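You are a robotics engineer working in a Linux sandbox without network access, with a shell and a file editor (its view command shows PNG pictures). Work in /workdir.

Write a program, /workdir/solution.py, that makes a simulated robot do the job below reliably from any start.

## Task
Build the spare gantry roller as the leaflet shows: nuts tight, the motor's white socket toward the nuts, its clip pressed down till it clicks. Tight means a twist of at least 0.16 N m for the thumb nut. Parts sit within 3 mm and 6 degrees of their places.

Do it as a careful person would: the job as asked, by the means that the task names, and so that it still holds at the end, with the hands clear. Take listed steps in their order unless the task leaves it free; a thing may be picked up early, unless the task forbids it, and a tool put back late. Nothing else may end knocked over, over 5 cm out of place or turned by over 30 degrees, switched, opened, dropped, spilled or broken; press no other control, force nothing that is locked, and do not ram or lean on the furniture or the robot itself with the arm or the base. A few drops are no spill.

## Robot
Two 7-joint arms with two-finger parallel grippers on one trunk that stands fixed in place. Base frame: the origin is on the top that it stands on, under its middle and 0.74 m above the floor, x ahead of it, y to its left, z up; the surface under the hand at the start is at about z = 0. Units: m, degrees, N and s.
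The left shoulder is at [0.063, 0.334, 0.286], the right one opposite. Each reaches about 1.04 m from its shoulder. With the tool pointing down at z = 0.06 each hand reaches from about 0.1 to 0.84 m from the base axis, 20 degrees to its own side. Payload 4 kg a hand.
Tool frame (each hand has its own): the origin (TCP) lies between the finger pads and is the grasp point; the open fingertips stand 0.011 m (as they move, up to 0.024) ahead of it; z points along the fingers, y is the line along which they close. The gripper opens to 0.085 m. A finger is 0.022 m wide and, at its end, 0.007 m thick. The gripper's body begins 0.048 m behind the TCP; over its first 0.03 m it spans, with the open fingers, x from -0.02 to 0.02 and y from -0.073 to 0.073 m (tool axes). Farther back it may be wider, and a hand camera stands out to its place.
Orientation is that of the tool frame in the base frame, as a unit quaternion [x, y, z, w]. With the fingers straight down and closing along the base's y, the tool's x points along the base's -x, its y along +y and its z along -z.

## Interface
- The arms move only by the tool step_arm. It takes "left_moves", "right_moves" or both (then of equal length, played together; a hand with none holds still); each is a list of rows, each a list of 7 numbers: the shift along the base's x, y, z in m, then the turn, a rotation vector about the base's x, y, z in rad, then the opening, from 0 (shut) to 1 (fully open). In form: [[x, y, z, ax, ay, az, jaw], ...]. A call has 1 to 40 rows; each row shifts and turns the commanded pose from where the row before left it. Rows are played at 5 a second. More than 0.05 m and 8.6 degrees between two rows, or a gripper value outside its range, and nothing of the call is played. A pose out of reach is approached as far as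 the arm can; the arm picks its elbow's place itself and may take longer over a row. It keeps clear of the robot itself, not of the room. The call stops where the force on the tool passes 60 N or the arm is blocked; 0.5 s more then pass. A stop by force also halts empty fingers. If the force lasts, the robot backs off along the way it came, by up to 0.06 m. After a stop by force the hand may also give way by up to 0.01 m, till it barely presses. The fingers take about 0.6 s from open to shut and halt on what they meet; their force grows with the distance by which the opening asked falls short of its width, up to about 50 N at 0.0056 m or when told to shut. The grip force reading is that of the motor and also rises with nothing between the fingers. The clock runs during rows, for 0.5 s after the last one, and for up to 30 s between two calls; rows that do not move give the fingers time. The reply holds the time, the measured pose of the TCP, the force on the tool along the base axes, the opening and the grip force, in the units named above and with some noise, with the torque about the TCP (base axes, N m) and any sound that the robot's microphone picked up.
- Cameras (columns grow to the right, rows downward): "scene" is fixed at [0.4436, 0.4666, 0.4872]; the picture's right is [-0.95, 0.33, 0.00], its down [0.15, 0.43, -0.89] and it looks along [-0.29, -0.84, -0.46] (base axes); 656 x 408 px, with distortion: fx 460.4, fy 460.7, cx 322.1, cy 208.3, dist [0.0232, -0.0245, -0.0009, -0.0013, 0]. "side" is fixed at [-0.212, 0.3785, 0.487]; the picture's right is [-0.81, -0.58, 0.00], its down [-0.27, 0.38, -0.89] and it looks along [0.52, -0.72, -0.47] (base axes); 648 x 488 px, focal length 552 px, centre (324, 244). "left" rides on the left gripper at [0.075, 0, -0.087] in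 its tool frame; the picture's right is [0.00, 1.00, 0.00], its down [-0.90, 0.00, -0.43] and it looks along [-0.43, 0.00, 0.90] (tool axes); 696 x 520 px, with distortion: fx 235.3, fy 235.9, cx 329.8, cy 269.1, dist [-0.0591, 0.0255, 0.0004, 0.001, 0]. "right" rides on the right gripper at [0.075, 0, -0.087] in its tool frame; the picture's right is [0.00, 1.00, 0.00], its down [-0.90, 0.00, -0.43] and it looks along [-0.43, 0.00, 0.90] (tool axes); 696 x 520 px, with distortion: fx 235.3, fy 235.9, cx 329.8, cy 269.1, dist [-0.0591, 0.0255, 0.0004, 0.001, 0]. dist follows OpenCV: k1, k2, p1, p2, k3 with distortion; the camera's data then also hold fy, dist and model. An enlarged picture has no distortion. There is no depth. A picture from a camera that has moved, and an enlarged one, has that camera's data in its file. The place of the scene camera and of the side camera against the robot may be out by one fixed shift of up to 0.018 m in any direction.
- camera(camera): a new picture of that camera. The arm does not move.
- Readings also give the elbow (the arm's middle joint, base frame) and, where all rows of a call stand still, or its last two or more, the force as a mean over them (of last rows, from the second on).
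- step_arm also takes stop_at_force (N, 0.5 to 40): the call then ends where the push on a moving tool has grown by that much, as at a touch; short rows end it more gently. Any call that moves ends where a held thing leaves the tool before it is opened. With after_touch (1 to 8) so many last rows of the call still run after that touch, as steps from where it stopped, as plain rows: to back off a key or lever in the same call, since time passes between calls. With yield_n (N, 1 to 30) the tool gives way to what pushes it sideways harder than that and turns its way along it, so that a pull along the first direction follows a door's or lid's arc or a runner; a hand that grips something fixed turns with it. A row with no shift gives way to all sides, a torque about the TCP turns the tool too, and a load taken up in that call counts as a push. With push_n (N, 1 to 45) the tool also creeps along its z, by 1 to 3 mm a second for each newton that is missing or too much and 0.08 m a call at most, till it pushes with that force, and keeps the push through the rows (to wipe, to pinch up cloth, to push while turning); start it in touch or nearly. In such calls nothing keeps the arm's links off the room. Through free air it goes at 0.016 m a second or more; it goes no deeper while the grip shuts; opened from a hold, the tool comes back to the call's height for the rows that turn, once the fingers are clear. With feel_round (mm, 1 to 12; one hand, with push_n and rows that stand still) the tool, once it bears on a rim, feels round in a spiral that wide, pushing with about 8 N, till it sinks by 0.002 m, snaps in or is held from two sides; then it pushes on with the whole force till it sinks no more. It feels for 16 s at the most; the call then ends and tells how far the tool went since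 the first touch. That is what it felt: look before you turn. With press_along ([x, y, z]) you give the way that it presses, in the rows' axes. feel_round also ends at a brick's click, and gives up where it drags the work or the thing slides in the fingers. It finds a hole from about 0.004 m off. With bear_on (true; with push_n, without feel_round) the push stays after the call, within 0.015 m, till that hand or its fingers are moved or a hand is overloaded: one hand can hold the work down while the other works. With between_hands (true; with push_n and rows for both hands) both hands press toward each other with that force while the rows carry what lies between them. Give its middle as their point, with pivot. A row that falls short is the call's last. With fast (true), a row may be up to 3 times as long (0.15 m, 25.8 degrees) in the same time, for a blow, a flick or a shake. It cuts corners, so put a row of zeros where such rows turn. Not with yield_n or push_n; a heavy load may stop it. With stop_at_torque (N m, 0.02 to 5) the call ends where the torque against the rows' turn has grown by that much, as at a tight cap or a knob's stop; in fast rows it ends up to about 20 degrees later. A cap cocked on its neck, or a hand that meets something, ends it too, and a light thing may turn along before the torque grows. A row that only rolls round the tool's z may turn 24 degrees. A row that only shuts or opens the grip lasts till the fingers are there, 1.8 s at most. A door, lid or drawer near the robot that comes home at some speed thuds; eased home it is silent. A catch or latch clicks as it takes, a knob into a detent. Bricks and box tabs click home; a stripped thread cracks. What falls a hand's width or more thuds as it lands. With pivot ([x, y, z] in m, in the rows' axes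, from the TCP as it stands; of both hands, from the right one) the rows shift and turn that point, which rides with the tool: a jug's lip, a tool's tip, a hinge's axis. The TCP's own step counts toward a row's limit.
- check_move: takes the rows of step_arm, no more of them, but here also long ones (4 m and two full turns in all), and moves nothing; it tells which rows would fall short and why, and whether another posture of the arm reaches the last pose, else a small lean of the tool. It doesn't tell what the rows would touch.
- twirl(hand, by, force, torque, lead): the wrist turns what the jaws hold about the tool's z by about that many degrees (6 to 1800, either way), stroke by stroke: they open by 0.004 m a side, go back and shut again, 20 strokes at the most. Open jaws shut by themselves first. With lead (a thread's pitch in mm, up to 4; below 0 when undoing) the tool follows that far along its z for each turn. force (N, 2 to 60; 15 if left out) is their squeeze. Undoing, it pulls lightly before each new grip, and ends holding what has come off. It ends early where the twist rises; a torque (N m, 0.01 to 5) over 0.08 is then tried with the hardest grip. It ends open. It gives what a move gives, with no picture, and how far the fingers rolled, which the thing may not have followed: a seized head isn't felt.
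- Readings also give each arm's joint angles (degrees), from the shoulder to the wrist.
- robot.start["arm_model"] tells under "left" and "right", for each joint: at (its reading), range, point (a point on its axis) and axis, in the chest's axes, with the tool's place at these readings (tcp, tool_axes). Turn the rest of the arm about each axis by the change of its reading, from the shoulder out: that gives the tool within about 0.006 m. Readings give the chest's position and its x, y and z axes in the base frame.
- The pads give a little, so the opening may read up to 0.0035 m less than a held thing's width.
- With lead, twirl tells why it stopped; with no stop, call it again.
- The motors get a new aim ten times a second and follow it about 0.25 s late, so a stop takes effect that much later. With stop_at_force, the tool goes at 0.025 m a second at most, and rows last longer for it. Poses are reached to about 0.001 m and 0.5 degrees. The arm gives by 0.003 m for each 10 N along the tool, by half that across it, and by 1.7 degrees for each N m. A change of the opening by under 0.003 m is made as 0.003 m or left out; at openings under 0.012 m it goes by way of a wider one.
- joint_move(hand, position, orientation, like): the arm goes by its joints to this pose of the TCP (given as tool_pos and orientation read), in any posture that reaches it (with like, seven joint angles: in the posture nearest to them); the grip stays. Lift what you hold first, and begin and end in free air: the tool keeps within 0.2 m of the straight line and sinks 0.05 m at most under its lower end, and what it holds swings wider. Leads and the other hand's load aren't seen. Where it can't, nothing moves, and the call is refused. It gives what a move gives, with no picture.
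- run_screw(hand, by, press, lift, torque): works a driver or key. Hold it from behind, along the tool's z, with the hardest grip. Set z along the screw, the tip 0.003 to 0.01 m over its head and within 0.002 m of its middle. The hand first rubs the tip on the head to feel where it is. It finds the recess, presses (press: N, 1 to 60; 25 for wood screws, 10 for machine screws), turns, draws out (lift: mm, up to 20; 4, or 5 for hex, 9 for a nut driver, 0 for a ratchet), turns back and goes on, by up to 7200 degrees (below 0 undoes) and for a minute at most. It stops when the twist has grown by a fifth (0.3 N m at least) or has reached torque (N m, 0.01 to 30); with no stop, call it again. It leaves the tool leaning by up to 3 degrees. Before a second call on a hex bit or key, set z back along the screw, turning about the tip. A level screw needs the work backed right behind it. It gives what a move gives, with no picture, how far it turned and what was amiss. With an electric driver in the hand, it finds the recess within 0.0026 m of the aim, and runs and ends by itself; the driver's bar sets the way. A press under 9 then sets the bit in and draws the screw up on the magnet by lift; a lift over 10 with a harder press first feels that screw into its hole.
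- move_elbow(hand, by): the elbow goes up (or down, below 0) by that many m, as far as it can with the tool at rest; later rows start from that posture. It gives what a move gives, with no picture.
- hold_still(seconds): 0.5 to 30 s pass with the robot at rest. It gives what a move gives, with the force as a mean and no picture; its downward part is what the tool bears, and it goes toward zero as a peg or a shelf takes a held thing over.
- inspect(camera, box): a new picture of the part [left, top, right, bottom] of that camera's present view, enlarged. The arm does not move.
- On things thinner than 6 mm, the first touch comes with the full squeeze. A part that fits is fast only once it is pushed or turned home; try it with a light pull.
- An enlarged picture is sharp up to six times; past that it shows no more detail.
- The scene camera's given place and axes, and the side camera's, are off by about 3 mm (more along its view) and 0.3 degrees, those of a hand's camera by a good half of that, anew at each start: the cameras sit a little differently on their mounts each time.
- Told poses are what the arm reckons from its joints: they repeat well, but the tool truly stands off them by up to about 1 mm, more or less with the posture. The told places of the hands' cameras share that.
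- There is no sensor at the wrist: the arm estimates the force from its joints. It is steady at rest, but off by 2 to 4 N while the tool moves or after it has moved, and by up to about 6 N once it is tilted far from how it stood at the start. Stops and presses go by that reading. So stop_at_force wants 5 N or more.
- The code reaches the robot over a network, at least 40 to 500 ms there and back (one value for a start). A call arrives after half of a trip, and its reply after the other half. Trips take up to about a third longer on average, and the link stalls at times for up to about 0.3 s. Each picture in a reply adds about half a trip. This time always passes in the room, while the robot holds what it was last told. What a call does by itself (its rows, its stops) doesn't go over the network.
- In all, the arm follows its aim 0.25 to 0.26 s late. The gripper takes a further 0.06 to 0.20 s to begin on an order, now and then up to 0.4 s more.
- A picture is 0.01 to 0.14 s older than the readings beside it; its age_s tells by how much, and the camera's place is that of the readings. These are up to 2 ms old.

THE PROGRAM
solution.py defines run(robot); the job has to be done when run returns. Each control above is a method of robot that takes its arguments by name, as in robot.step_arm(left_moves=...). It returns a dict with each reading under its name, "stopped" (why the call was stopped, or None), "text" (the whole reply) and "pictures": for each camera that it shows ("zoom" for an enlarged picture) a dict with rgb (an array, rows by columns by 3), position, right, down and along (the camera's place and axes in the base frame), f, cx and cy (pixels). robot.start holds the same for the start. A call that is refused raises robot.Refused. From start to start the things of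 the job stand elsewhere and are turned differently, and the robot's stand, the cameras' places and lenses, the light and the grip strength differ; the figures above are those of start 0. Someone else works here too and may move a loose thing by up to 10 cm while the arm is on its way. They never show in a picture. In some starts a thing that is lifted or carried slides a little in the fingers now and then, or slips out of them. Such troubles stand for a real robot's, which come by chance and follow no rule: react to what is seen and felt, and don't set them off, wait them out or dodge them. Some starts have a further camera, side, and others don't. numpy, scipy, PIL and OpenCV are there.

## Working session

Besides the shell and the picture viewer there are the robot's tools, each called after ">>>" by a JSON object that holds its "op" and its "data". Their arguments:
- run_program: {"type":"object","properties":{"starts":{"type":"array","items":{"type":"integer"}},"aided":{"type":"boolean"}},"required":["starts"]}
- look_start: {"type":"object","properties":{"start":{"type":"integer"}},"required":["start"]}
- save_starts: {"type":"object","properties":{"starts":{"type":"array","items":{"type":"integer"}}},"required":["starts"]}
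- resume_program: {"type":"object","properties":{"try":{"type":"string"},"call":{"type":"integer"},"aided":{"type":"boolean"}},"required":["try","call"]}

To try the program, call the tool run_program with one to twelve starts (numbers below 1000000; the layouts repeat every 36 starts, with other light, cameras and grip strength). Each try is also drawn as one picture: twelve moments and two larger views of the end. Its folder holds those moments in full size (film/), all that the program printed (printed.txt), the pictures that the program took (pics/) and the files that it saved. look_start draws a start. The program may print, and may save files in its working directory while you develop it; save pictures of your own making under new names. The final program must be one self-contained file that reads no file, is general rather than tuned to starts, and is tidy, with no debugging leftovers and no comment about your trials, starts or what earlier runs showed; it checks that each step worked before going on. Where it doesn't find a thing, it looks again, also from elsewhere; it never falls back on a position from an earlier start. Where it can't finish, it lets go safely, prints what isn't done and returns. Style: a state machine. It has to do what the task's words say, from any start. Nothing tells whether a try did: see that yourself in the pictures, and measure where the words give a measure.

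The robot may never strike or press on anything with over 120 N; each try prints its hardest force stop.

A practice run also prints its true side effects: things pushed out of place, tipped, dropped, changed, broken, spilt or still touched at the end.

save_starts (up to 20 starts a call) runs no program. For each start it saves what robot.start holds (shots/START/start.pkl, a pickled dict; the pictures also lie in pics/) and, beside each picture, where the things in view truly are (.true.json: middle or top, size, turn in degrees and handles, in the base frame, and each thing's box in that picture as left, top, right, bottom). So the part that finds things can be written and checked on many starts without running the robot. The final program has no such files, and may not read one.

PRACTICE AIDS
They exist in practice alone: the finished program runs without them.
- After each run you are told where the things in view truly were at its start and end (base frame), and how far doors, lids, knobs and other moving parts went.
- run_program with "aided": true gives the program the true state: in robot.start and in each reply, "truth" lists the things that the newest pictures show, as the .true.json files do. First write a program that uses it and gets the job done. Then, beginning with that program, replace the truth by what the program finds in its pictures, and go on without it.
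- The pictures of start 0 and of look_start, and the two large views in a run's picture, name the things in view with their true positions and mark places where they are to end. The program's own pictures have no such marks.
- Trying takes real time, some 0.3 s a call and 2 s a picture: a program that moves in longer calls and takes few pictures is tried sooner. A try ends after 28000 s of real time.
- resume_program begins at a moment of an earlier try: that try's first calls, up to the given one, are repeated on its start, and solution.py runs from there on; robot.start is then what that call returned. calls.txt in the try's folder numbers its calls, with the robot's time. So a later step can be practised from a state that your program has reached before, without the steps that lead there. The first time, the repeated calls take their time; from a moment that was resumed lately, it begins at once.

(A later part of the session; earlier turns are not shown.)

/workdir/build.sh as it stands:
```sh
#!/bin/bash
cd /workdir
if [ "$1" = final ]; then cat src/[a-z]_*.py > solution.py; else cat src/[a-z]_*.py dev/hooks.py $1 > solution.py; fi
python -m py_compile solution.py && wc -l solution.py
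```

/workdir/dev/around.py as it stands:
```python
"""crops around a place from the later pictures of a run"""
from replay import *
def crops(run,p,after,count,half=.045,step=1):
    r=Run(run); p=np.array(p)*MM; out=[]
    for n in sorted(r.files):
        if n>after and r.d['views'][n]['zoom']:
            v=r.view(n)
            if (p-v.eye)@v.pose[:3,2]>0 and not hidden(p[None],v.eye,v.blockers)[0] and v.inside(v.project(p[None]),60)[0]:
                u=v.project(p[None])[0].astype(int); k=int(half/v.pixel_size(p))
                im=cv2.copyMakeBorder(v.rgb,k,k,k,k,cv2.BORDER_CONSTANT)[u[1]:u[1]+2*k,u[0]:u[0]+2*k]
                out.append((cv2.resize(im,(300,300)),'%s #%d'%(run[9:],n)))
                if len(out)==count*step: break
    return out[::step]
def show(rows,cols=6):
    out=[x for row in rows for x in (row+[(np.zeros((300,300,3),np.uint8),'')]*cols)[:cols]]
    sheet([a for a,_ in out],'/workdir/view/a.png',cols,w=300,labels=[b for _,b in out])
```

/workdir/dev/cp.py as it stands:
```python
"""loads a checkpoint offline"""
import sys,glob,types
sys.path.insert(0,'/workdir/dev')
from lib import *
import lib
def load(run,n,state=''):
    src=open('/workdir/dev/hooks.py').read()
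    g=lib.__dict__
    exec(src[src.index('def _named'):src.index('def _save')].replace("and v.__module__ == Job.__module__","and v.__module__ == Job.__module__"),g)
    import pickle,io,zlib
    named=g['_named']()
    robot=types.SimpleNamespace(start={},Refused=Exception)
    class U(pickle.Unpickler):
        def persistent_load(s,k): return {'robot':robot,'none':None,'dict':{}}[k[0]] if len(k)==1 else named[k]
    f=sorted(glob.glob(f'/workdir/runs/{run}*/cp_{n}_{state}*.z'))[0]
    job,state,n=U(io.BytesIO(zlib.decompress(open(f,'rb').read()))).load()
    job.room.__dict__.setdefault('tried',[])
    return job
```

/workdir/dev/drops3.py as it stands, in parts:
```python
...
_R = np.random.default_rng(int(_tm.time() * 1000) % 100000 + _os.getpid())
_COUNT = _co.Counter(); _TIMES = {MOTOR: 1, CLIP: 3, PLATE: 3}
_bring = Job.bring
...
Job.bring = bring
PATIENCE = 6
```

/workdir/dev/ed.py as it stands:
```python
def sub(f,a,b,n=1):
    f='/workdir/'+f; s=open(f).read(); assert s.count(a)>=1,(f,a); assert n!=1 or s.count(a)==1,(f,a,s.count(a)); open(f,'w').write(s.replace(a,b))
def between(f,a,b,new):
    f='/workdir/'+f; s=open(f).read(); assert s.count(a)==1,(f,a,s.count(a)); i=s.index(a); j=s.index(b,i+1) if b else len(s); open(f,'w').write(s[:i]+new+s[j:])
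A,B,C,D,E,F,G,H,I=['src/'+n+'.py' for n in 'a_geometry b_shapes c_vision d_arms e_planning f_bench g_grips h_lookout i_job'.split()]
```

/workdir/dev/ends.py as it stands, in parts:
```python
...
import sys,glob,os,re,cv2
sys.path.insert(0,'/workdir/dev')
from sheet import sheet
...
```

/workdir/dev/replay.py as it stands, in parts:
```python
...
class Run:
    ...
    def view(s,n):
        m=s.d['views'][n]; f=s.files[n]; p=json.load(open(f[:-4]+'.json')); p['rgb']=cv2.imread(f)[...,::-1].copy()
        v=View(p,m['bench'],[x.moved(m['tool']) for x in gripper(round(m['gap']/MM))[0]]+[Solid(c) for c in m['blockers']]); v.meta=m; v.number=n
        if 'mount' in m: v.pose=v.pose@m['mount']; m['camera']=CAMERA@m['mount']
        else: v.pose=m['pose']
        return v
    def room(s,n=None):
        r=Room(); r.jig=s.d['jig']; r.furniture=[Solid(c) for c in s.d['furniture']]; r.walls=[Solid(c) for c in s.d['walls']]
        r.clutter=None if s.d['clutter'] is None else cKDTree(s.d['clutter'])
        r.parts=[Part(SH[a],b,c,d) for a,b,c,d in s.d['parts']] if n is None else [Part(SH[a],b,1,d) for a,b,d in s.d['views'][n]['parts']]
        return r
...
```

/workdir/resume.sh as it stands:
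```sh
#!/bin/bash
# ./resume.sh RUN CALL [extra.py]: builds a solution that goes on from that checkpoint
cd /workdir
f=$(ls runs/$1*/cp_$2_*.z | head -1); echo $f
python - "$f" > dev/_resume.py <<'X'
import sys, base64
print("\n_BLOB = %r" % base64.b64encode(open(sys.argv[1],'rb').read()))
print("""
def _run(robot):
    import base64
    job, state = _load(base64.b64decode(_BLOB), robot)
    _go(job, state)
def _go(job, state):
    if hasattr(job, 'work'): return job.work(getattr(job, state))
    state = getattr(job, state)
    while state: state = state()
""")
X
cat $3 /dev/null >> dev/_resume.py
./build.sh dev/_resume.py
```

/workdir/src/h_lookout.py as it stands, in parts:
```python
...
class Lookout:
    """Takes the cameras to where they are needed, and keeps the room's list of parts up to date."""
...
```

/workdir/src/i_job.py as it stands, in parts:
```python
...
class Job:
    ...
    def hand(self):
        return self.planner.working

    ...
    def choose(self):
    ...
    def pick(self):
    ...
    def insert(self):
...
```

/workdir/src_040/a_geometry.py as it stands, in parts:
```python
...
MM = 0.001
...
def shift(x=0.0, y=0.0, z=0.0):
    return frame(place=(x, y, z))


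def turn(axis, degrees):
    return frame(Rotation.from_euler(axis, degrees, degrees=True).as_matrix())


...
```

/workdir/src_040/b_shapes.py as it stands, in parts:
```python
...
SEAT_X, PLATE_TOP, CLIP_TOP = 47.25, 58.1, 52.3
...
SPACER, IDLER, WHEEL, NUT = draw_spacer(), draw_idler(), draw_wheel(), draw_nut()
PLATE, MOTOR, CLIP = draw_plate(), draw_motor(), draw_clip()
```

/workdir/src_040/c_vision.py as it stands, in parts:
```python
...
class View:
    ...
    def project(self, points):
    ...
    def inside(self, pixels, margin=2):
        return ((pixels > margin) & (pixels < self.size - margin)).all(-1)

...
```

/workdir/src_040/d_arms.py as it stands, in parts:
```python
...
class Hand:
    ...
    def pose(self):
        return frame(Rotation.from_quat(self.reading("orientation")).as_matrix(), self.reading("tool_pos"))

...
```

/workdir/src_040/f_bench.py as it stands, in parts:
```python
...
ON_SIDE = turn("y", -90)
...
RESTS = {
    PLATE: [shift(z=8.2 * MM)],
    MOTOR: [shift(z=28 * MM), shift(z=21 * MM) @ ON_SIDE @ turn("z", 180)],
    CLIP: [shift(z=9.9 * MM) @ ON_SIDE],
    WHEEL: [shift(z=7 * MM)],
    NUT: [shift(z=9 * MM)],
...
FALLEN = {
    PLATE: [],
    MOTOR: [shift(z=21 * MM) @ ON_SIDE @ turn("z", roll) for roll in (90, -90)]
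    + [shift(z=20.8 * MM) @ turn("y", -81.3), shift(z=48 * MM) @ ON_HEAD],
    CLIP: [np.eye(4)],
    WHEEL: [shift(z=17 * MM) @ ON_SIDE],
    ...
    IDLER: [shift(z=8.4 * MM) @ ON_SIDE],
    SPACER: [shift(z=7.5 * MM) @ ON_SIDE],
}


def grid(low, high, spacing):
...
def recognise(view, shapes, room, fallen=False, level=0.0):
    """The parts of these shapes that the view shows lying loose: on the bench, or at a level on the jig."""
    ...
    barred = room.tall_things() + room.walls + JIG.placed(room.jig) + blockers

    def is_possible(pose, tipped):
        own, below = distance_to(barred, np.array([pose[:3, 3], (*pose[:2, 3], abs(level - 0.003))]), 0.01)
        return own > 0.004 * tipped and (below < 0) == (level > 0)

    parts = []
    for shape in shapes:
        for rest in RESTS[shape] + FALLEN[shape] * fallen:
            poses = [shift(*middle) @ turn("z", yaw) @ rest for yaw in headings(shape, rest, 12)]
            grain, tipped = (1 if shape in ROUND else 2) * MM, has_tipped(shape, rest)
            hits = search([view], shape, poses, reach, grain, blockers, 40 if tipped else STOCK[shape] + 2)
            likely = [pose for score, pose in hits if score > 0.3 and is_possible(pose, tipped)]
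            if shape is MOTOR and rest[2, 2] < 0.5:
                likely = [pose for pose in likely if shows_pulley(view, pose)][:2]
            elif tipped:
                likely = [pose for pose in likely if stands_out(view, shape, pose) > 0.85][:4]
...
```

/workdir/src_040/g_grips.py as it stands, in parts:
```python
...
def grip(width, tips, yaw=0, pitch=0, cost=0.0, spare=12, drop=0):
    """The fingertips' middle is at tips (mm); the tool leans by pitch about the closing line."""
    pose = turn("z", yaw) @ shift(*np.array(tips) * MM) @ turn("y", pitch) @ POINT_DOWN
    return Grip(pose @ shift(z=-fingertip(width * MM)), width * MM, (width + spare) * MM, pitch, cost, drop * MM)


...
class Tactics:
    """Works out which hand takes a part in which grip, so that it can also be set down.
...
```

>>> {"op": "run_program", "data": {"starts": [301,312,323,334]}}

```text
start 301: the program ran to its end; ended at 1328 s after 600 calls; force stops 0; side effects: none; picture: runs/041_start301/film.png
truly, at the start (base frame, m): spacer middle [0.271, 0.119, 0.005], turned 119.0 degrees; spacer middle [0.419, 0.134, 0.005], turned -66.0 degrees; grooved wheel middle [0.029, 0.171, 0.007], turned 110.0 degrees; spacer middle [0.175, 0.049, 0.005], turned -58.0 degrees; spacer middle [0.384, -0.028, 0.005], turned 129.0 degrees; grooved wheel middle [0.097, 0.08, 0.007], turned -112.0 degrees; spacer middle [0.235, -0.129, 0.005], turned -121.0 degrees; spacer middle [0.234, 0.107, 0.005], turned -130.0 degrees; grooved wheel middle [0.129, -0.02, 0.007], turned 46.0 degrees; belt idler middle [0.202, 0.339, 0.006], turned -137.0 degrees; belt idler middle [0.356, 0.201, 0.006], turned 111.0 degrees; motor plate middle [0.38, -0.184, 0.025], turned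 -106.0 degrees; stepper motor middle [0.018, -0.241, 0.038], turned -180.0 degrees; thumb nut middle [0.21, -0.207, 0.009], turned 167.0 degrees; thumb nut middle [0.138, -0.469, 0.009], turned 162.0 degrees; thumb nut middle [0.32, -0.483, 0.009], turned 168.0 degrees
truly, at the end (base frame, m): spacer middle [0.28, -0.072, 0.045], turned 102.0 degrees; spacer middle [0.23, -0.029, 0.045], turned -53.0 degrees; grooved wheel middle [0.229, -0.029, 0.033], turned 58.0 degrees; spacer middle [0.282, 0.012, 0.045], turned -75.0 degrees; spacer middle [0.282, 0.012, 0.021], turned 128.0 degrees; grooved wheel middle [0.28, -0.072, 0.033], turned -124.0 degrees; spacer middle [0.28, -0.072, 0.021], turned -144.0 degrees; grooved wheel middle [0.282, 0.012, 0.033], turned -1.0 degrees; belt idler middle [0.307, -0.016, 0.037], turned -130.0 degrees; belt idler middle [0.307, -0.044, 0.037], turned 52.0 degrees; motor plate middle [0.284, -0.03, 0.061], turned -91.0 degrees; stepper motor middle [0.326, -0.031, 0.067], turned -91.0 degrees; thumb nut middle [0.281, -0.072, 0.067], turned 90.0 degrees; thumb nut middle [0.23, -0.029, 0.067], turned 96.0 degrees; thumb nut middle [0.282, 0.012, 0.067], turned 84.0 degrees; motor clip middle [0.329, -0.031, 0.083], turned -91.0 degrees
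bring: dropped on purpose
verify: the plate is not on its seat
bring: dropped on purpose
bring: dropped on purpose
verify: the plate is not on its seat
A nut stands fast at a twist of 0.45 N m.
A nut stands fast at a twist of 0.58 N m.
A nut stands fast at a twist of 0.81 N m.
bring: dropped on purpose
bring: dropped on purpose
bring: dropped on purpose
verify: the clip has not clicked
bring: dropped on purpose
The clip has clicked; the gantry roller is built.

start 312: the program ran to its end; ended at 1491 s after 653 calls; force stops 0; side effects: none; picture: runs/041_start312/film.png
truly, at the start (base frame, m): spacer middle [0.363, -0.007, 0.005], turned 109.0 degrees; spacer middle [0.175, 0.364, 0.005], turned -126.0 degrees; grooved wheel middle [0.029, 0.097, 0.007], turned 0.0 degrees; spacer middle [0.21, 0.439, 0.005], turned 47.0 degrees; spacer middle [0.169, 0.308, 0.005], turned -25.0 degrees; grooved wheel middle [0.351, 0.297, 0.007], turned -95.0 degrees; spacer middle [0.208, 0.237, 0.005], turned 172.0 degrees; spacer middle [0.28, 0.318, 0.005], turned 76.0 degrees; grooved wheel middle [0.337, 0.449, 0.007], turned 31.0 degrees; belt idler middle [0.366, 0.148, 0.006], turned 49.0 degrees; belt idler middle [0.043, 0.183, 0.006], turned 75.0 degrees; motor plate middle [0.247, -0.065, 0.023], turned -75.0 degrees; stepper motor middle [0.029, -0.094, 0.038], turned 1.0 degrees; thumb nut middle [0.12, 0.017, 0.009], turned -16.0 degrees; thumb nut middle [0.117, -0.163, 0.009], turned 102.0 degrees; thumb nut middle [0.468, -0.222, 0.009], turned -155.0 degrees
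truly, at the end (base frame, m): spacer middle [0.18, 0.121, 0.021], turned 134.0 degrees; spacer middle [0.231, 0.079, 0.045], turned -106.0 degrees; grooved wheel middle [0.232, 0.163, 0.033], turned 1.0 degrees; spacer middle [0.18, 0.121, 0.045], turned 91.0 degrees; spacer middle [0.231, 0.163, 0.045], turned -19.0 degrees; grooved wheel middle [0.231, 0.079, 0.033], turned -94.0 degrees; spacer middle [0.232, 0.163, 0.021], turned -179.0 degrees; spacer middle [0.231, 0.079, 0.021], turned 48.0 degrees; grooved wheel middle [0.18, 0.121, 0.033], turned 58.0 degrees; belt idler middle [0.257, 0.134, 0.037], turned 54.0 degrees; motor plate middle [0.234, 0.121, 0.061], turned -90.0 degrees; stepper motor middle [0.276, 0.121, 0.067], turned -90.0 degrees; thumb nut middle [0.18, 0.121, 0.067], turned 157.0 degrees; thumb nut middle [0.231, 0.078, 0.067], turned -11.0 degrees; thumb nut middle [0.232, 0.162, 0.067], turned -133.0 degrees; motor clip middle [0.279, 0.121, 0.083], turned -90.0 degrees
pick: the fingers did not get the spacer
bring: dropped on purpose
bring: dropped on purpose
verify: the plate is not on its seat
bring: dropped on purpose
verify: the plate is not on its seat
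A nut stands fast at a twist of 0.47 N m.
A nut stands fast at a twist of 0.52 N m.
A nut stands fast at a twist of 0.50 N m.
bring: dropped on purpose
bring: dropped on purpose
verify: the clip has not clicked
bring: dropped on purpose
bring: dropped on purpose
The clip has clicked; the gantry roller is built.

start 323: the program ran to its end; ended at 678 s after 388 calls; force stops 0; side effects: none; picture: runs/041_start323/film.png
truly, at the start (base frame, m): spacer middle [0.308, -0.238, 0.005], turned 124.0 degrees; spacer middle [0.173, -0.163, 0.005], turned -146.0 degrees; grooved wheel middle [0.363, -0.053, 0.007], turned 136.0 degrees; spacer middle [0.295, -0.103, 0.005], turned -53.0 degrees; spacer middle [0.159, -0.052, 0.005], turned 10.0 degrees; grooved wheel middle [0.395, -0.241, 0.007], turned -65.0 degrees; spacer middle [0.237, -0.157, 0.005], turned -127.0 degrees; spacer middle [0.205, -0.094, 0.005], turned -127.0 degrees; grooved wheel middle [0.169, -0.23, 0.007], turned -26.0 degrees; belt idler middle [0.037, -0.17, 0.006], turned 136.0 degrees; belt idler middle [0.072, -0.071, 0.006], turned -34.0 degrees; motor plate middle [0.146, -0.488, 0.02], turned 63.0 degrees; stepper motor middle [0.439, -0.585, 0.038], turned -71.0 degrees; thumb nut middle [0.286, -0.616, 0.009], turned 2.0 degrees; thumb nut middle [0.361, -0.431, 0.009], turned -39.0 degrees; thumb nut middle [0.146, -0.583, 0.009], turned 120.0 degrees
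truly, at the end (base frame, m): spacer middle [0.229, -0.33, 0.045], turned 91.0 degrees; spacer middle [0.281, -0.372, 0.021], turned 155.0 degrees; grooved wheel middle [0.281, -0.372, 0.033], turned 151.0 degrees; spacer middle [0.229, -0.33, 0.021], turned -37.0 degrees; spacer middle [0.281, -0.372, 0.045], turned -109.0 degrees; grooved wheel middle [0.281, -0.288, 0.033], turned -81.0 degrees; spacer middle [0.281, -0.288, 0.021], turned 174.0 degrees; spacer middle [0.281, -0.288, 0.045], turned 140.0 degrees; grooved wheel middle [0.23, -0.33, 0.033], turned -180.0 degrees; belt idler middle [0.307, -0.317, 0.037], turned 160.0 degrees; belt idler middle [0.307, -0.345, 0.037], turned 54.0 degrees; motor plate middle [0.239, -0.398, 0.038], turned -58.0 degrees; stepper motor middle [0.439, -0.585, 0.038], turned -71.0 degrees; thumb nut middle [0.286, -0.616, 0.009], turned 2.0 degrees; thumb nut middle [0.361, -0.431, 0.009], turned -39.0 degrees; thumb nut middle [0.146, -0.583, 0.009], turned 120.0 degrees
pick: the right arm was stopped: stopped in row 8 (right hand): the held thing left the tool; the commanded pose is now the measured one
bring: dropped on purpose
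seek: no plate is to be seen
seek: no plate is to be seen
seek: no plate is to be seen
seek: no plate is to be seen
seek: no plate is to be seen
seek: no plate is to be seen
Not done: plate, nut, nut, nut, motor, clip

start 334: the program ran to its end; ended at 617 s after 370 calls; force stops 0; side effects: none; picture: runs/041_start334/film.png
truly, at the start (base frame, m): spacer middle [0.406, -0.196, 0.005], turned 15.0 degrees; spacer middle [0.31, -0.019, 0.005], turned 13.0 degrees; grooved wheel middle [0.295, 0.193, 0.007], turned 77.0 degrees; spacer middle [0.18, -0.17, 0.005], turned 93.0 degrees; spacer middle [0.075, 0.006, 0.005], turned -96.0 degrees; grooved wheel middle [0.339, 0.034, 0.007], turned -86.0 degrees; spacer middle [0.414, -0.107, 0.005], turned -69.0 degrees; spacer middle [0.218, 0.252, 0.005], turned 108.0 degrees; grooved wheel middle [0.238, 0.013, 0.007], turned -179.0 degrees; belt idler middle [0.175, 0.021, 0.006], turned 113.0 degrees; belt idler middle [0.265, 0.063, 0.006], turned 149.0 degrees; motor plate middle [0.204, -0.334, 0.019], turned -10.0 degrees; stepper motor middle [0.163, -0.607, 0.038], turned -66.0 degrees; thumb nut middle [0.422, -0.272, 0.009], turned -49.0 degrees; thumb nut middle [0.435, -0.427, 0.009], turned 34.0 degrees; thumb nut middle [0.429, -0.574, 0.009], turned -91.0 degrees
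truly, at the end (base frame, m): spacer middle [0.281, -0.089, 0.021], turned 62.0 degrees; spacer middle [0.281, -0.172, 0.021], turned -1.0 degrees; grooved wheel middle [0.229, -0.131, 0.033], turned 91.0 degrees; spacer middle [0.281, -0.173, 0.045], turned 107.0 degrees; spacer middle [0.229, -0.131, 0.045], turned -96.0 degrees; grooved wheel middle [0.281, -0.172, 0.033], turned -119.0 degrees; spacer middle [0.229, -0.131, 0.021], turned -54.0 degrees; spacer middle [0.281, -0.088, 0.045], turned 80.0 degrees; grooved wheel middle [0.281, -0.088, 0.033], turned 169.0 degrees; belt idler middle [0.307, -0.144, 0.037], turned 112.0 degrees; belt idler middle [0.307, -0.116, 0.037], turned 120.0 degrees; motor plate middle [0.298, -0.221, 0.041], turned -29.0 degrees; stepper motor middle [0.163, -0.607, 0.038], turned -66.0 degrees; thumb nut middle [0.422, -0.272, 0.009], turned -49.0 degrees; thumb nut middle [0.435, -0.427, 0.009], turned 34.0 degrees; thumb nut middle [0.429, -0.574, 0.009], turned -91.0 degrees
pick: the fingers did not get the idler
bring: dropped on purpose
seek: no plate is to be seen
seek: no plate is to be seen
seek: no plate is to be seen
seek: no plate is to be seen
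seek: no plate is to be seen
seek: no plate is to be seen
Not done: plate, nut, nut, nut, motor, clip
```

```bash
cd /workdir && grep -n "DROP\|TROUBLE" runs/041_start3{23,34}/log.txt | head -8 | cut -c1-170; python - <<'X'
import sys; sys.path.insert(0,'dev')
from around import *
import re
rows=[]
for run,p in (('041_start323',(239,-398,38)),('041_start334',(298,-221,41))):
    L=open(f'runs/{run}/log.txt').read(); n=int(re.findall(r'#(\d+)',L[:L.index('DROP')])[-1])
    rows.append(crops(run,p,n,5,half=.11,step=2))
show(rows,5)
X
```

```text
runs/041_start323/log.txt:226:TROUBLE in pick : the right arm was stopped: stopped in row 8 (right hand): the held thing left the tool; the commanded pose is now the meas
runs/041_start323/log.txt:380:DROP plate [254.7, -356.5, 108.7, -6.8, 8.9] seat [280.3, -330.1, 58.1, 0.0, 0.0]
runs/041_start323/log.txt:416:TROUBLE in seek : no plate is to be seen
runs/041_start323/log.txt:452:TROUBLE in seek : no plate is to be seen
runs/041_start323/log.txt:491:TROUBLE in seek : no plate is to be seen
runs/041_start323/log.txt:527:TROUBLE in seek : no plate is to be seen
runs/041_start323/log.txt:562:TROUBLE in seek : no plate is to be seen
runs/041_start323/log.txt:596:TROUBLE in seek : no plate is to be seen
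```

View /workdir/view/a.png

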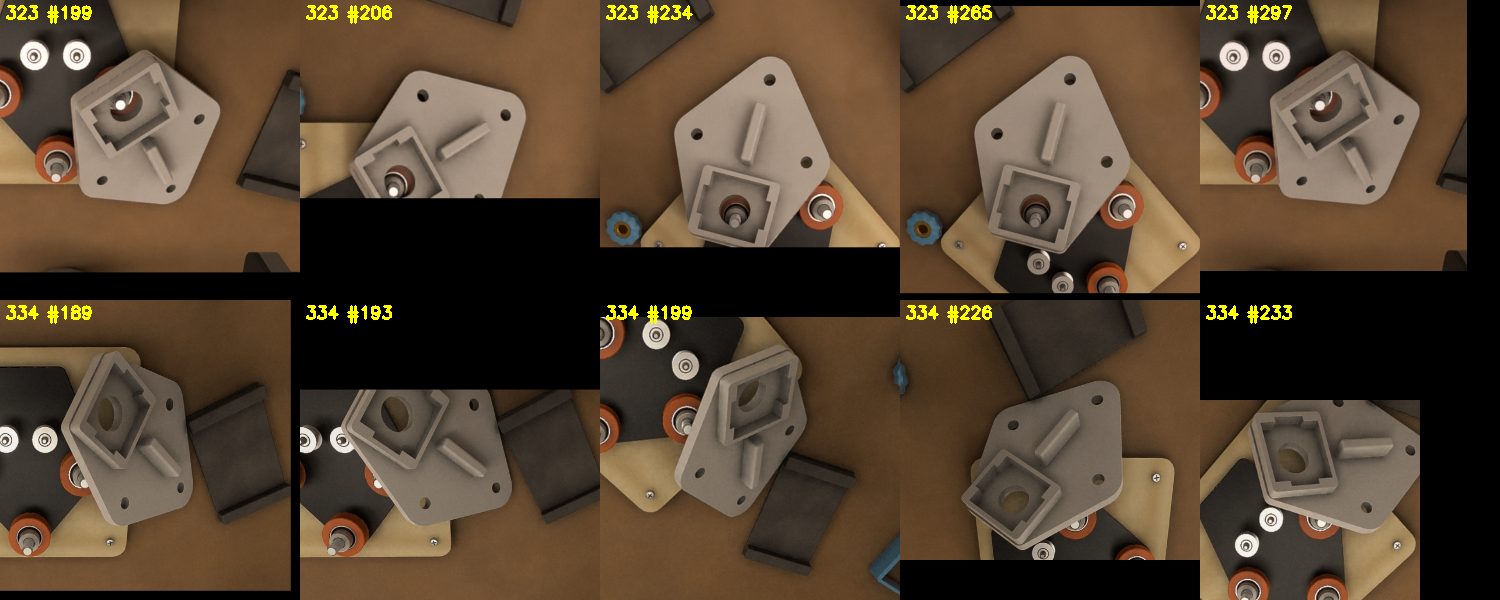

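```bash
cd /workdir && python - <<'X'
import sys; sys.path.insert(0,'dev')
from ed import *
sub(F,'''    SPACER: [shift(z=7.5 * MM) @ ON_SIDE],
}
''','''    SPACER: [shift(z=7.5 * MM) @ ON_SIDE],
}
PROPPED = {PLATE: [shift(z=33 * MM) @ turn("y", 27) @ turn("z", way) for way in range(0, 360, 60)]}
''')
sub(F,"for rest in RESTS[shape] + FALLEN[shape] * fallen:","for rest in RESTS[shape] + (FALLEN[shape] + PROPPED.get(shape, [])) * fallen:")
X
cat > /tmp/t2.py <<'X'
import sys,time,re; sys.path.insert(0,'/workdir/dev')
from replay import *
for run,p in (('041_start323',(239,-398,38)),('041_start334',(298,-221,41))):
    r=Run(run); L=open(f'/workdir/runs/{run}/log.txt').read(); n0=int(re.findall(r'#(\d+)',L[:L.index('DROP')])[-1])
    for n in [n for n in sorted(r.files) if n>n0 and r.d['views'][n]['zoom']][:12]:
        v=r.view(n); room=r.room(n); inside=v.inside(v.project(np.array([p])*MM),30)[0]
        out=[]
        t=time.time()
        for level in (0,0.014):
            out+=[(level,(x.pose[:3,3]*1e3).round().tolist(),round(np.degrees(np.arccos(x.pose[2,2]))),round(x.score,2)) for x in recognise(v,[PLATE],room,True,level)]
        print(run,n,inside,out,'%.1fs'%(time.time()-t),flush=True)
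X
python /tmp/t2.py
```

```text
041_start323 199 True [(0.014, [237.0, -398.0, 34.0], 25, np.float64(0.82))] 6.4s
041_start323 202 True [(0.014, [237.0, -395.0, 23.0], 20, np.float64(0.5))] 6.3s
041_start323 203 True [(0.014, [237.0, -398.0, 34.0], 25, np.float64(0.83))] 5.6s
041_start323 206 True [(0.014, [238.0, -399.0, 35.0], 25, np.float64(0.84))] 6.0s
041_start323 207 False [(0.014, [237.0, -398.0, 34.0], 25, np.float64(0.84))] 6.2s
041_start323 210 False [] 2.8s
041_start323 211 False [] 1.4s
041_start323 212 True [(0.014, [237.0, -399.0, 35.0], 25, np.float64(0.84))] 6.7s
041_start323 215 False [] 1.3s
041_start323 216 False [] 4.4s
041_start323 217 False [] 1.6s
041_start323 220 False [] 1.5s
041_start334 189 True [(0, [295.0, -221.0, 36.0], 39, np.float64(0.86))] 6.8s
041_start334 192 True [(0, [295.0, -220.0, 36.0], 39, np.float64(0.85))] 5.5s
041_start334 193 True [(0, [295.0, -220.0, 37.0], 39, np.float64(0.86))] 7.0s
041_start334 194 False [] 2.5s
041_start334 197 True [] 7.2s
041_start334 198 False [] 1.7s
041_start334 199 True [] 8.2s
041_start334 202 False [(0, [297.0, -220.0, 38.0], 37, np.float64(0.53))] 4.3s
041_start334 203 False [] 1.6s
041_start334 206 False [] 1.9s
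041_start334 207 False [] 3.4s
041_start334 208 False [] 1.0s
```

```bash
cd /workdir && ls runs/041_start323/cp_* | tail -32 | xargs -n1 basename | tr '\n' ' '; echo; ls runs/041_start334/cp_18* | xargs -n1 basename | tr '\n' ' '; sed -n 374,384p runs/041_start323/log.txt | cut -c1-150; grep -n "DROP" -B2 -A4 runs/041_start334/log.txt | cut -c1-150; grep -c . runs/041_start323/calls.txt; sed -n 194,200p runs/041_start323/calls.txt
```

```text
cp_174_choose.z cp_181_aim.z cp_185_choose.z cp_194_recover.z cp_195_seek.z cp_227_choose.z cp_227_recover.z cp_227_seek.z cp_259_choose.z cp_259_recover.z cp_259_seek.z cp_25_choose.z cp_294_choose.z cp_294_recover.z cp_294_seek.z cp_326_choose.z cp_326_recover.z cp_326_seek.z cp_33_aim.z cp_357_choose.z cp_357_recover.z cp_357_seek.z cp_39_choose.z cp_46_aim.z cp_52_choose.z cp_58_aim.z cp_64_choose.z cp_70_aim.z cp_76_choose.z cp_82_aim.z cp_88_choose.z cp_95_aim.z 
cp_184_recover.z cp_185_seek.z #190 t424.7 r461 cpu0.0 step_arm right  8rows d[ 0.1  0.  90. ] jaw0.0 -> [ 381.  -130.6  125.5] F[-0.3, 0.4, -1.5] gap7.9 gf26 q[ 23  27   3 111 -20 
== bring
#191 t428.1 r465 cpu0.0 joint_move right  -> [ 281.  -330.3  121.8] F[0.3, -0.2, -0.1] gap7.9 gf26 q[  1  18   1 129   0  48   1] off1
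#192 t429.6 r466 cpu0.0 step_arm right  4rows d[-46.1 -41.8  15. ] jaw0.0 -> [ 234.1 -371.5  136.4] F[0.1, 0.9, 0.3] gap7.9 gf26 q[ -8   5   6 141  -1
#193 t431.2 r471 cpu0.0 step_arm right  5rows d[16.4 14.9  0. ] jaw15.9 -> [ 251.  -356.3  136.6] F[1.4, 0.6, -0.2] gap16.0 gf0 q[ -5   6   4 139  -1 
#194 t432.4 r471 cpu0.0 step_arm right  2rows d[0. 0. 0.] jaw0.0 -> [ 251.  -356.4  136.6] F[1.4, 0.5, -0.4] gap0.0 gf20 q[ -5   6   4 139  -1  40   4
DROP plate [254.7, -356.5, 108.7, -6.8, 8.9] seat [280.3, -330.1, 58.1, 0.0, 0.0]
== recover
#195 t433.8 r472 cpu0.0 step_arm right  2rows d[0. 0. 0.] jaw24.0 -> [ 251.  -356.4  136.6] F[1.5, 0.7, -0.5] gap23.9 gf0 q[ -5   6   4 139  -1  40   
== seek
#196 t436.1 r474 cpu0.7 step_arm right  2rows d[0. 0. 0.] jaw85.3 -> [ 251.  -356.4  136.6] F[1.3, 0.7, -0.5] gap85.1 gf0 q[ -5   6   4 139  -1  40   
357-#183 t368.0 r407 cpu0.0 step_arm right  5rows d[-8.3 23.7  0. ] jaw16.0 -> [ 306.1 -176.5  135.7] F[-0.4, 0.5, 0.4] gap16.0 gf0 q[ 16  32  -3 108 
358-#184 t369.4 r408 cpu0.0 step_arm right  2rows d[0. 0. 0.] jaw0.0 -> [ 306.1 -176.5  135.6] F[-0.4, 0.5, 0.4] gap0.0 gf32 q[ 16  32  -3 108 -13  68
359:DROP plate [302.2, -171.9, 107.3, 6.2, 18.6] seat [279.6, -130.5, 58.1, -0.0, 0.1]
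360-== recover
361-#185 t370.6 r409 cpu0.0 step_arm right  2rows d[0. 0. 0.] jaw24.0 -> [ 306.1 -176.5  135.6] F[-0.4, 0.5, 0.3] gap24.0 gf0 q[ 16  32  -3 108 -13  6
362-== seek
363-#186 t373.2 r411 cpu0.6 step_arm right  2rows d[0. 0. 0.] jaw85.3 -> [ 306.1 -176.5  135.5] F[-0.4, 0.5, 0.4] gap85.2 gf0 q[ 16  32  -3 108 -13  6
387
194 432.4 s step_arm
195 433.8 s step_arm
196 436.1 s step_arm
197 438.1 s joint_move
198 438.2 s camera
199 438.4 s inspect
200 445.6 s joint_move
```

```bash
cd /workdir && sed -i 's/_TIMES = {MOTOR: 1, CLIP: 3, PLATE: 3}/_TIMES = {MOTOR: 4, CLIP: 5, PLATE: 7}/; s/^PATIENCE = 6/PATIENCE = 5/' dev/drops3.py && ./resume.sh 041_start323 195 dev/drops3.py
```

```text
runs/041_start323/cp_195_seek.z
2598 solution.py
```

>>> {"op": "resume_program", "data": {"try": "041_start323", "call": 195}}

```text
start 323: the program ran to its end; ended at 2013 s after 558 calls; force stops 0; side effects: none; picture: runs/042_start323/film.png
truly, at the start (base frame, m): spacer middle [0.308, -0.238, 0.005], turned 124.0 degrees; spacer middle [0.173, -0.163, 0.005], turned -146.0 degrees; grooved wheel middle [0.363, -0.053, 0.007], turned 136.0 degrees; spacer middle [0.295, -0.103, 0.005], turned -53.0 degrees; spacer middle [0.159, -0.052, 0.005], turned 10.0 degrees; grooved wheel middle [0.395, -0.241, 0.007], turned -65.0 degrees; spacer middle [0.237, -0.157, 0.005], turned -127.0 degrees; spacer middle [0.205, -0.094, 0.005], turned -127.0 degrees; grooved wheel middle [0.169, -0.23, 0.007], turned -26.0 degrees; belt idler middle [0.037, -0.17, 0.006], turned 136.0 degrees; belt idler middle [0.072, -0.071, 0.006], turned -34.0 degrees; motor plate middle [0.146, -0.488, 0.02], turned 63.0 degrees; stepper motor middle [0.439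, -0.585, 0.038], turned -71.0 degrees; thumb nut middle [0.286, -0.616, 0.009], turned 2.0 degrees; thumb nut middle [0.361, -0.431, 0.009], turned -39.0 degrees; thumb nut middle [0.146, -0.583, 0.009], turned 120.0 degrees
truly, at the end (base frame, m): spacer middle [0.229, -0.329, 0.045], turned 90.0 degrees; spacer middle [0.28, -0.372, 0.021], turned 154.0 degrees; grooved wheel middle [0.28, -0.372, 0.033], turned 149.0 degrees; spacer middle [0.229, -0.329, 0.021], turned -39.0 degrees; spacer middle [0.28, -0.372, 0.045], turned -109.0 degrees; grooved wheel middle [0.281, -0.288, 0.033], turned -83.0 degrees; spacer middle [0.281, -0.288, 0.021], turned 172.0 degrees; spacer middle [0.281, -0.288, 0.045], turned 139.0 degrees; grooved wheel middle [0.229, -0.329, 0.033], turned 180.0 degrees; belt idler middle [0.307, -0.316, 0.037], turned 159.0 degrees; motor plate middle [0.283, -0.33, 0.061], turned -91.0 degrees; stepper motor middle [0.283, -0.32, 0.093], turned 89.0 degrees; thumb nut middle [0.28, -0.372, 0.067], turned 0.0 degrees; thumb nut middle [0.229, -0.329, 0.067], turned -118.0 degrees; thumb nut middle [0.281, -0.288, 0.067], turned -176.0 degrees; motor clip middle [0.435, -0.732, 0.01], turned 70.0 degrees
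bring: dropped on purpose
bring: dropped on purpose
bring: the left arm was stopped: stopped (left hand): the held thing left the tool; the commanded pose is now the measured one
bring: dropped on purpose
bring: dropped on purpose
bring: the right arm was stopped: stopped (right hand): the held thing left the tool; the commanded pose is now the measured one
A nut stands fast at a twist of 0.41 N m.
approach: the nut is not where it was
A nut stands fast at a twist of 0.38 N m.
approach: the nut is not where it was
A nut stands fast at a twist of 0.57 N m.
bring: dropped on purpose
choose: no way to take the motor
seek: no motor is to be seen
seek: no motor is to be seen
seek: no motor is to be seen
seek: no motor is to be seen
Not done: motor, clip
```

```bash
cd /workdir && grep -n "DROP\|TROUBLE\|^plan\|^parts" runs/042_start323/log.txt | cut -c1-200; python - <<'X'
import sys; sys.path.insert(0,'dev')
from around import *
import re
run='042_start323'
L=open(f'runs/{run}/log.txt').read(); n=int(re.findall(r'#(\d+)',L[:L.index('DROP motor')])[-1])
show([crops(run,(283,-320,85),n,5,half=.08,step=2)],5)
X
```

```text
6:parts motor 441,-584,27/0 0.77; nut 360,-430,9/0 0.73; nut 146,-583,9/0 0.78; nut 286,-616,9/0 0.81; clip 409,-723,11/90 0.87; plate 176,-380,26/22 0.85
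8:plan plate [176.7, -380.7, 26.3, 0.2, 22.0] right pitch -45 cost 18.7 pick 4.1 place 0.1 [-24.  25.  -0. 130.   1.  60.  32.] [ -0.  41.  -0. 106.   0.  78.   0.] 
23:DROP plate [281.5, -357.1, 108.3, -40.9, 6.2] seat [280.3, -330.1, 58.1, 0.0, 0.0]
31:parts motor 441,-584,27/0 0.77; nut 360,-430,9/0 0.73; nut 146,-583,9/0 0.78; nut 286,-616,9/0 0.81; clip 409,-723,11/90 0.87; plate 249,-439,27/21 0.79
33:plan plate [249.7, -439.0, 27.7, -22.6, 21.6] right pitch -15 cost 9.9 pick 0.1 place 0.1 [-44.  28.   1. 119. -10.  63.  30.] [ -0.  18.   0. 129.   0.  48.   0.] 
48:DROP plate [244.1, -339.7, 108.9, 16.7, 7.0] seat [280.3, -330.1, 58.1, 0.0, 0.0]
56:parts motor 441,-584,27/0 0.77; nut 360,-430,9/0 0.73; nut 146,-583,9/0 0.78; nut 286,-616,9/0 0.81; clip 409,-723,11/90 0.87; plate 150,-363,25/21 0.83
58:plan plate [150.0, -363.3, 25.3, 47.8, 21.1] left pitch -45 cost 71.6 pick 7.5 place 0.1 [ 72.  43.   2.  92. -57.  28. -63.] [ 33.  39.  -3. 117. -98.  34. -35.] ASIDE [380.3, -130.1, 8.1, 90.0, 0
83:TROUBLE in bring : the left arm was stopped: stopped (left hand): the held thing left the tool; the commanded pose is now the measured one
91:parts motor 441,-584,27/0 0.77; nut 360,-430,9/0 0.73; nut 146,-583,9/0 0.78; nut 286,-616,9/0 0.81; clip 409,-723,11/90 0.87; plate 384,-135,8/0 0.84
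93:plan plate [384.9, -135.6, 8.0, 90.1, 0.5] left pitch 0 cost 6.0 pick 0.1 place 0.1 [  55.   45.   -0.   76.   -1.   59. -145.] [ 71.  66.   0.  30.  -0.  85. -71.] 
108:DROP plate [292.0, -316.6, 108.9, -4.9, 11.6] seat [280.9, -330.8, 58.1, 0.1, 0.0]
116:parts motor 441,-584,27/0 0.77; nut 360,-430,9/0 0.73; nut 146,-583,9/0 0.78; nut 286,-616,9/0 0.81; clip 409,-723,11/90 0.87; plate 367,-300,34/21 0.85
118:plan plate [367.2, -300.3, 34.3, 9.0, 21.9] left pitch 15 cost 10.9 pick 2.7 place 1.7 [ 60.  73.   0.  10.  -7.  99. -70.] [ 78.  61.  -0.  41.  15.  75. -82.] 
133:DROP plate [280.6, -330.8, 93.4, 0.1, 0.1] seat [280.9, -330.8, 58.1, 0.1, 0.0]
140:plan nut [360.8, -430.8, 9.6, 14.5, 0.1] right pitch 0 cost 25.7 pick 2.1 place 13.9 [-19.  20.  -0. 126.   0.  34. -57.] [-31.  13. -47. 139.  17.  34. -44.] 
153:TROUBLE in bring : the right arm was stopped: stopped (right hand): the held thing left the tool; the commanded pose is now the measured one
166:parts motor 441,-584,27/0 0.77; nut 146,-583,9/0 0.78; nut 286,-616,9/0 0.81; clip 409,-723,11/90 0.87; nut 280,-311,71/89 0.58
168:plan nut [280.8, -311.5, 71.5, -7.4, 89.6] right pitch 0 cost 169.8 pick 9.8 place 9.8 [ -87.   -9.  -80.  133.  -12.   49. -165.] [ -87.   -9.  -80.  133.  -12.   49. -165.] ASIDE [267.4, -279.1,
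183:parts motor 441,-584,27/0 0.77; nut 146,-583,9/0 0.78; nut 286,-616,9/0 0.81; clip 409,-723,11/90 0.87; nut 280,-304,72/90 0.66
185:plan nut [280.0, -304.6, 72.3, -160.3, 90.0] right pitch 0 cost 169.7 pick 9.7 place 9.7 [ -85.   -9.  -80.  133.  -12.   50. -137.] [ -85.   -9.  -80.  133.  -12.   50. -137.] ASIDE [247.7, -291.
200:parts motor 441,-584,27/0 0.77; nut 146,-583,9/0 0.78; nut 286,-616,9/0 0.81; clip 409,-723,11/90 0.87; nut 257,-301,66/179 0.70
202:plan nut [146.4, -583.4, 9.5, 29.9, 0.1] right pitch 0 cost 27.3 pick 5.3 place 17.5 [-109.   22.  -47.  133.   29.   35. -111.] [-51.  31. -83. 138.  45.  47. -50.] 
388:plan nut [257.5, -301.9, 66.1, -0.3, 179.8] left pitch 0 cost 169.8 pick 9.8 place 9.8 [ 68.  57. -14.  40.  12.  84. 163.] [ 68.  57. -14.  40.  12.  84. 163.] ASIDE [232.8, -277.2, 66.1, -0.3, 1
395:TROUBLE in approach : the nut is not where it was
407:parts motor 441,-584,27/0 0.77; nut 286,-616,9/0 0.81; clip 409,-723,11/90 0.87; nut 188,-237,13/90 0.59
409:plan nut [286.5, -616.4, 9.4, 56.0, 0.1] right pitch 0 cost 22.1 pick 0.5 place 11.8 [-73.  28. -29. 117.  21.  40. -18.] [-73.  31. -83. 138.  44.  47.  17.] 
494:plan nut [188.2, -237.0, 13.0, -175.7, 90.2] left pitch 0 cost 162.1 pick 4.7 place 0.1 [ 78.  47.  -0.  73.   0.  60. 108.] [ 75.  27.  -0. 113.   0.  40.  60.] ASIDE [160.5, -51.0, 13.5, 45.0, 9
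501:TROUBLE in approach : the nut is not where it was
509:parts motor 441,-584,27/0 0.77; clip 409,-723,11/90 0.87; nut 188,-236,13/56 0.66
511:plan nut [188.6, -236.4, 13.4, -13.2, 56.2] left pitch 30 cost 47.8 pick 11.7 place 0.1 [90. 44. -3. 87. 38. 50. 76.] [ 52.  51.   0.  74. -24.  76. 138.] ASIDE [260.6, -130.8, 8.9, 0.0, 0.0]
534:plan nut [260.6, -130.8, 8.9, 0.0, 0.0] left pitch 0 cost 9.6 pick 0.1 place 3.0 [66. 38. -0. 91.  0. 51. 99.] [ 76.  62.   0.  36.  -0.  82. -46.] 
659:plan motor [441.9, -584.8, 27.4, 19.6, 0.4] right pitch 0 cost 14.9 pick 0.1 place 2.3 [ -34.   30.   -0.   98.   -0.   51. -126.] [-119.  -26.  -94.  128.  -33.   55. -135.] 
677:DROP motor [329.5, -350.9, 138.9, -5.1, 9.8] seat [328.1, -330.7, 58.1, 0.1, 0.0]
694:parts clip 409,-723,11/90 0.87; motor 247,-312,87/84 0.75
696:TROUBLE in choose : no way to take the motor
733:TROUBLE in seek : no motor is to be seen
772:TROUBLE in seek : no motor is to be seen
808:TROUBLE in seek : no motor is to be seen
843:TROUBLE in seek : no motor is to be seen
```

View /workdir/view/a.png

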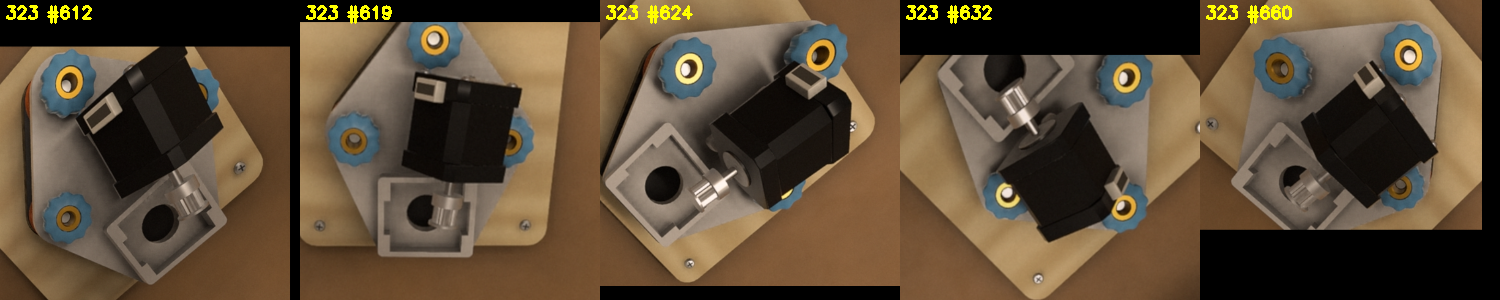

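```bash
cd /workdir && cat > /tmp/t3.py <<'X'
import sys,time,re; sys.path.insert(0,'/workdir/dev')
from replay import *
for run,p in (('042_start323',(283,-320,93)),):
    r=Run(run); L=open(f'/workdir/runs/{run}/log.txt').read(); n0=int(re.findall(r'#(\d+)',L[:L.index('DROP motor')])[-1])
    k=0
    for n in [n for n in sorted(r.files) if n>n0 and r.d['views'][n]['zoom']]:
        v=r.view(n); room=r.room(n); inside=v.inside(v.project(np.array([p])*MM),60)[0]
        if not inside: continue
        room.parts=[x for x in room.parts if x.shape is not MOTOR]
        out=[]
        t=time.time()
        for level in (PLATE_TOP*MM,):
            out+=[((x.pose[:3,3]*1e3).round().tolist(),x.pose[:3,2].round(2).tolist(),x.pose[:3,0].round(2).tolist(),round(float(x.score),2)) for x in recognise(v,[MOTOR],room,True,level)]
        print(run,n,out,'%.1fs'%(time.time()-t),flush=True)
        k+=1
        if k==10: break
X
python /tmp/t3.py; sed -n 677,697p runs/042_start323/log.txt | cut -c1-140
```

```text
042_start323 612 [([294.0, -320.0, 93.0], [-0.99, 0.14, -0.09], [-0.17, -0.81, 0.56], 0.71)] 7.4s
042_start323 615 [([294.0, -320.0, 92.0], [-0.98, 0.14, -0.1], [0.17, 0.83, -0.54], 0.65)] 8.2s
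042_start323 619 [([293.0, -319.0, 92.0], [-0.99, 0.14, -0.1], [-0.01, 0.52, 0.85], 0.76)] 8.0s
042_start323 621 [([294.0, -319.0, 92.0], [-0.99, 0.14, -0.1], [-0.01, 0.52, 0.85], 0.74)] 8.1s
042_start323 624 [] 7.3s
042_start323 627 [([293.0, -320.0, 92.0], [-0.99, 0.14, -0.1], [0.17, 0.8, -0.57], 0.63)] 7.2s
042_start323 632 [([293.0, -319.0, 92.0], [-0.99, 0.14, -0.1], [-0.0, 0.58, 0.82], 0.58)] 6.9s
042_start323 657 [([247.0, -312.0, 87.0], [0.99, -0.14, 0.09], [-0.17, -0.75, 0.64], 0.58)] 6.1s
042_start323 660 [([293.0, -320.0, 92.0], [-0.98, 0.14, -0.1], [-0.02, 0.51, 0.86], 0.61), ([317.0, -305.0, 77.0], [0.0, -1.0, -0.05], [-1.0, -0.0, -0.06], 0.52)] 7.8s
042_start323 661 [([293.0, -320.0, 92.0], [-0.99, 0.14, -0.1], [-0.01, 0.51, 0.86], 0.63)] 7.4s
DROP motor [329.5, -350.9, 138.9, -5.1, 9.8] seat [328.1, -330.7, 58.1, 0.1, 0.0]
== recover
#608 t1383.6 r2390 cpu0.0 step_arm right  2rows d[0. 0. 0.] jaw62.0 -> [ 322.5 -348.9  181.3] F[0.3, -1.0, -0.4] gap61.6 gf0 q[-103  -26  -7
== seek
#609 t1385.6 r2391 cpu0.6 step_arm right  2rows d[0. 0. 0.] jaw85.3 -> [ 322.5 -348.9  181.3] F[0.1, -1.0, -0.2] gap85.1 gf0 q[-103  -26  -7
#610 t1387.7 r2392 cpu0.0 joint_move right  -> [ 280.8 -451.1  250.4] F[0.2, -0.6, -0.8] gap85.1 gf0 q[-127  -24  -70  120  -24   71 -158] o
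#611 t1387.7 r2393 cpu0.0 camera right
#612 t1387.7 r2393 cpu0.0 inspect right
#613 t1405.7 r2417 cpu16.1 joint_move right  -> [ 281.  -350.3  249.4] F[0.0, -1.2, -0.7] gap85.1 gf0 q[-110  -40  -57  124  -33   82 -160] 
#614 t1405.7 r2418 cpu0.0 camera right
#615 t1405.7 r2419 cpu0.0 inspect right
#616 t1405.7 r2441 cpu15.2 inspect right
#617 t1437.8 r2463 cpu13.7 joint_move right  -> [ 280.5 -351.   330.2] F[0.1, -2.6, -0.3] gap85.1 gf0 q[ -66  -18  -42  112  -12   82 -152] 
#618 t1437.8 r2464 cpu0.0 camera right
#619 t1437.8 r2464 cpu0.0 inspect right
#620 t1437.8 r2488 cpu16.2 inspect right
#621 t1437.8 r2504 cpu11.6 inspect right
parts clip 409,-723,11/90 0.87; motor 247,-312,87/84 0.75
== choose
TROUBLE in choose : no way to take the motor
== recover
```

```bash
cd /workdir && ls runs/042_start323/ | grep "cp_62" ; cat > /tmp/t4.py <<'X'
import sys,time,re; sys.path.insert(0,'/workdir/dev')
from replay import *
from cp import load
job=load('042_start323',621,'choose')
r=Run('042_start323')
for n in (612,619,615):
    v=r.view(n); room=r.room(n); room.parts=[x for x in room.parts if x.shape is not MOTOR]
    m=max(recognise(v,[MOTOR],room,True,PLATE_TOP*MM),key=lambda x:x.score)
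    job.room.parts=[x for x in job.room.parts if x.shape is not MOTOR]+[m]
    t=time.time()
    plan=Tactics(job.planner,{h:0 for h in job.hands}).choose([m],job.seat)
    print(n,m.pose[:3,0].round(2),plan and (plan.hand.name,plan.grip.pitch,plan.cost,plan.to_seat,plan.pick.cost),time.time()-t)
X
python /tmp/t4.py
```

```text
cp_621_choose.z
cp_621_recover.z
cp_621_seek.z
612 [-0.17 -0.81  0.56] None 3.21803879737854
619 [-0.01  0.52  0.85] None 3.1159873008728027
615 [ 0.17  0.83 -0.54] None 3.089552640914917
```

```bash
cd /workdir && awk 'length>120' src/*.py
./build.sh
```

```text
2564 solution.py
```

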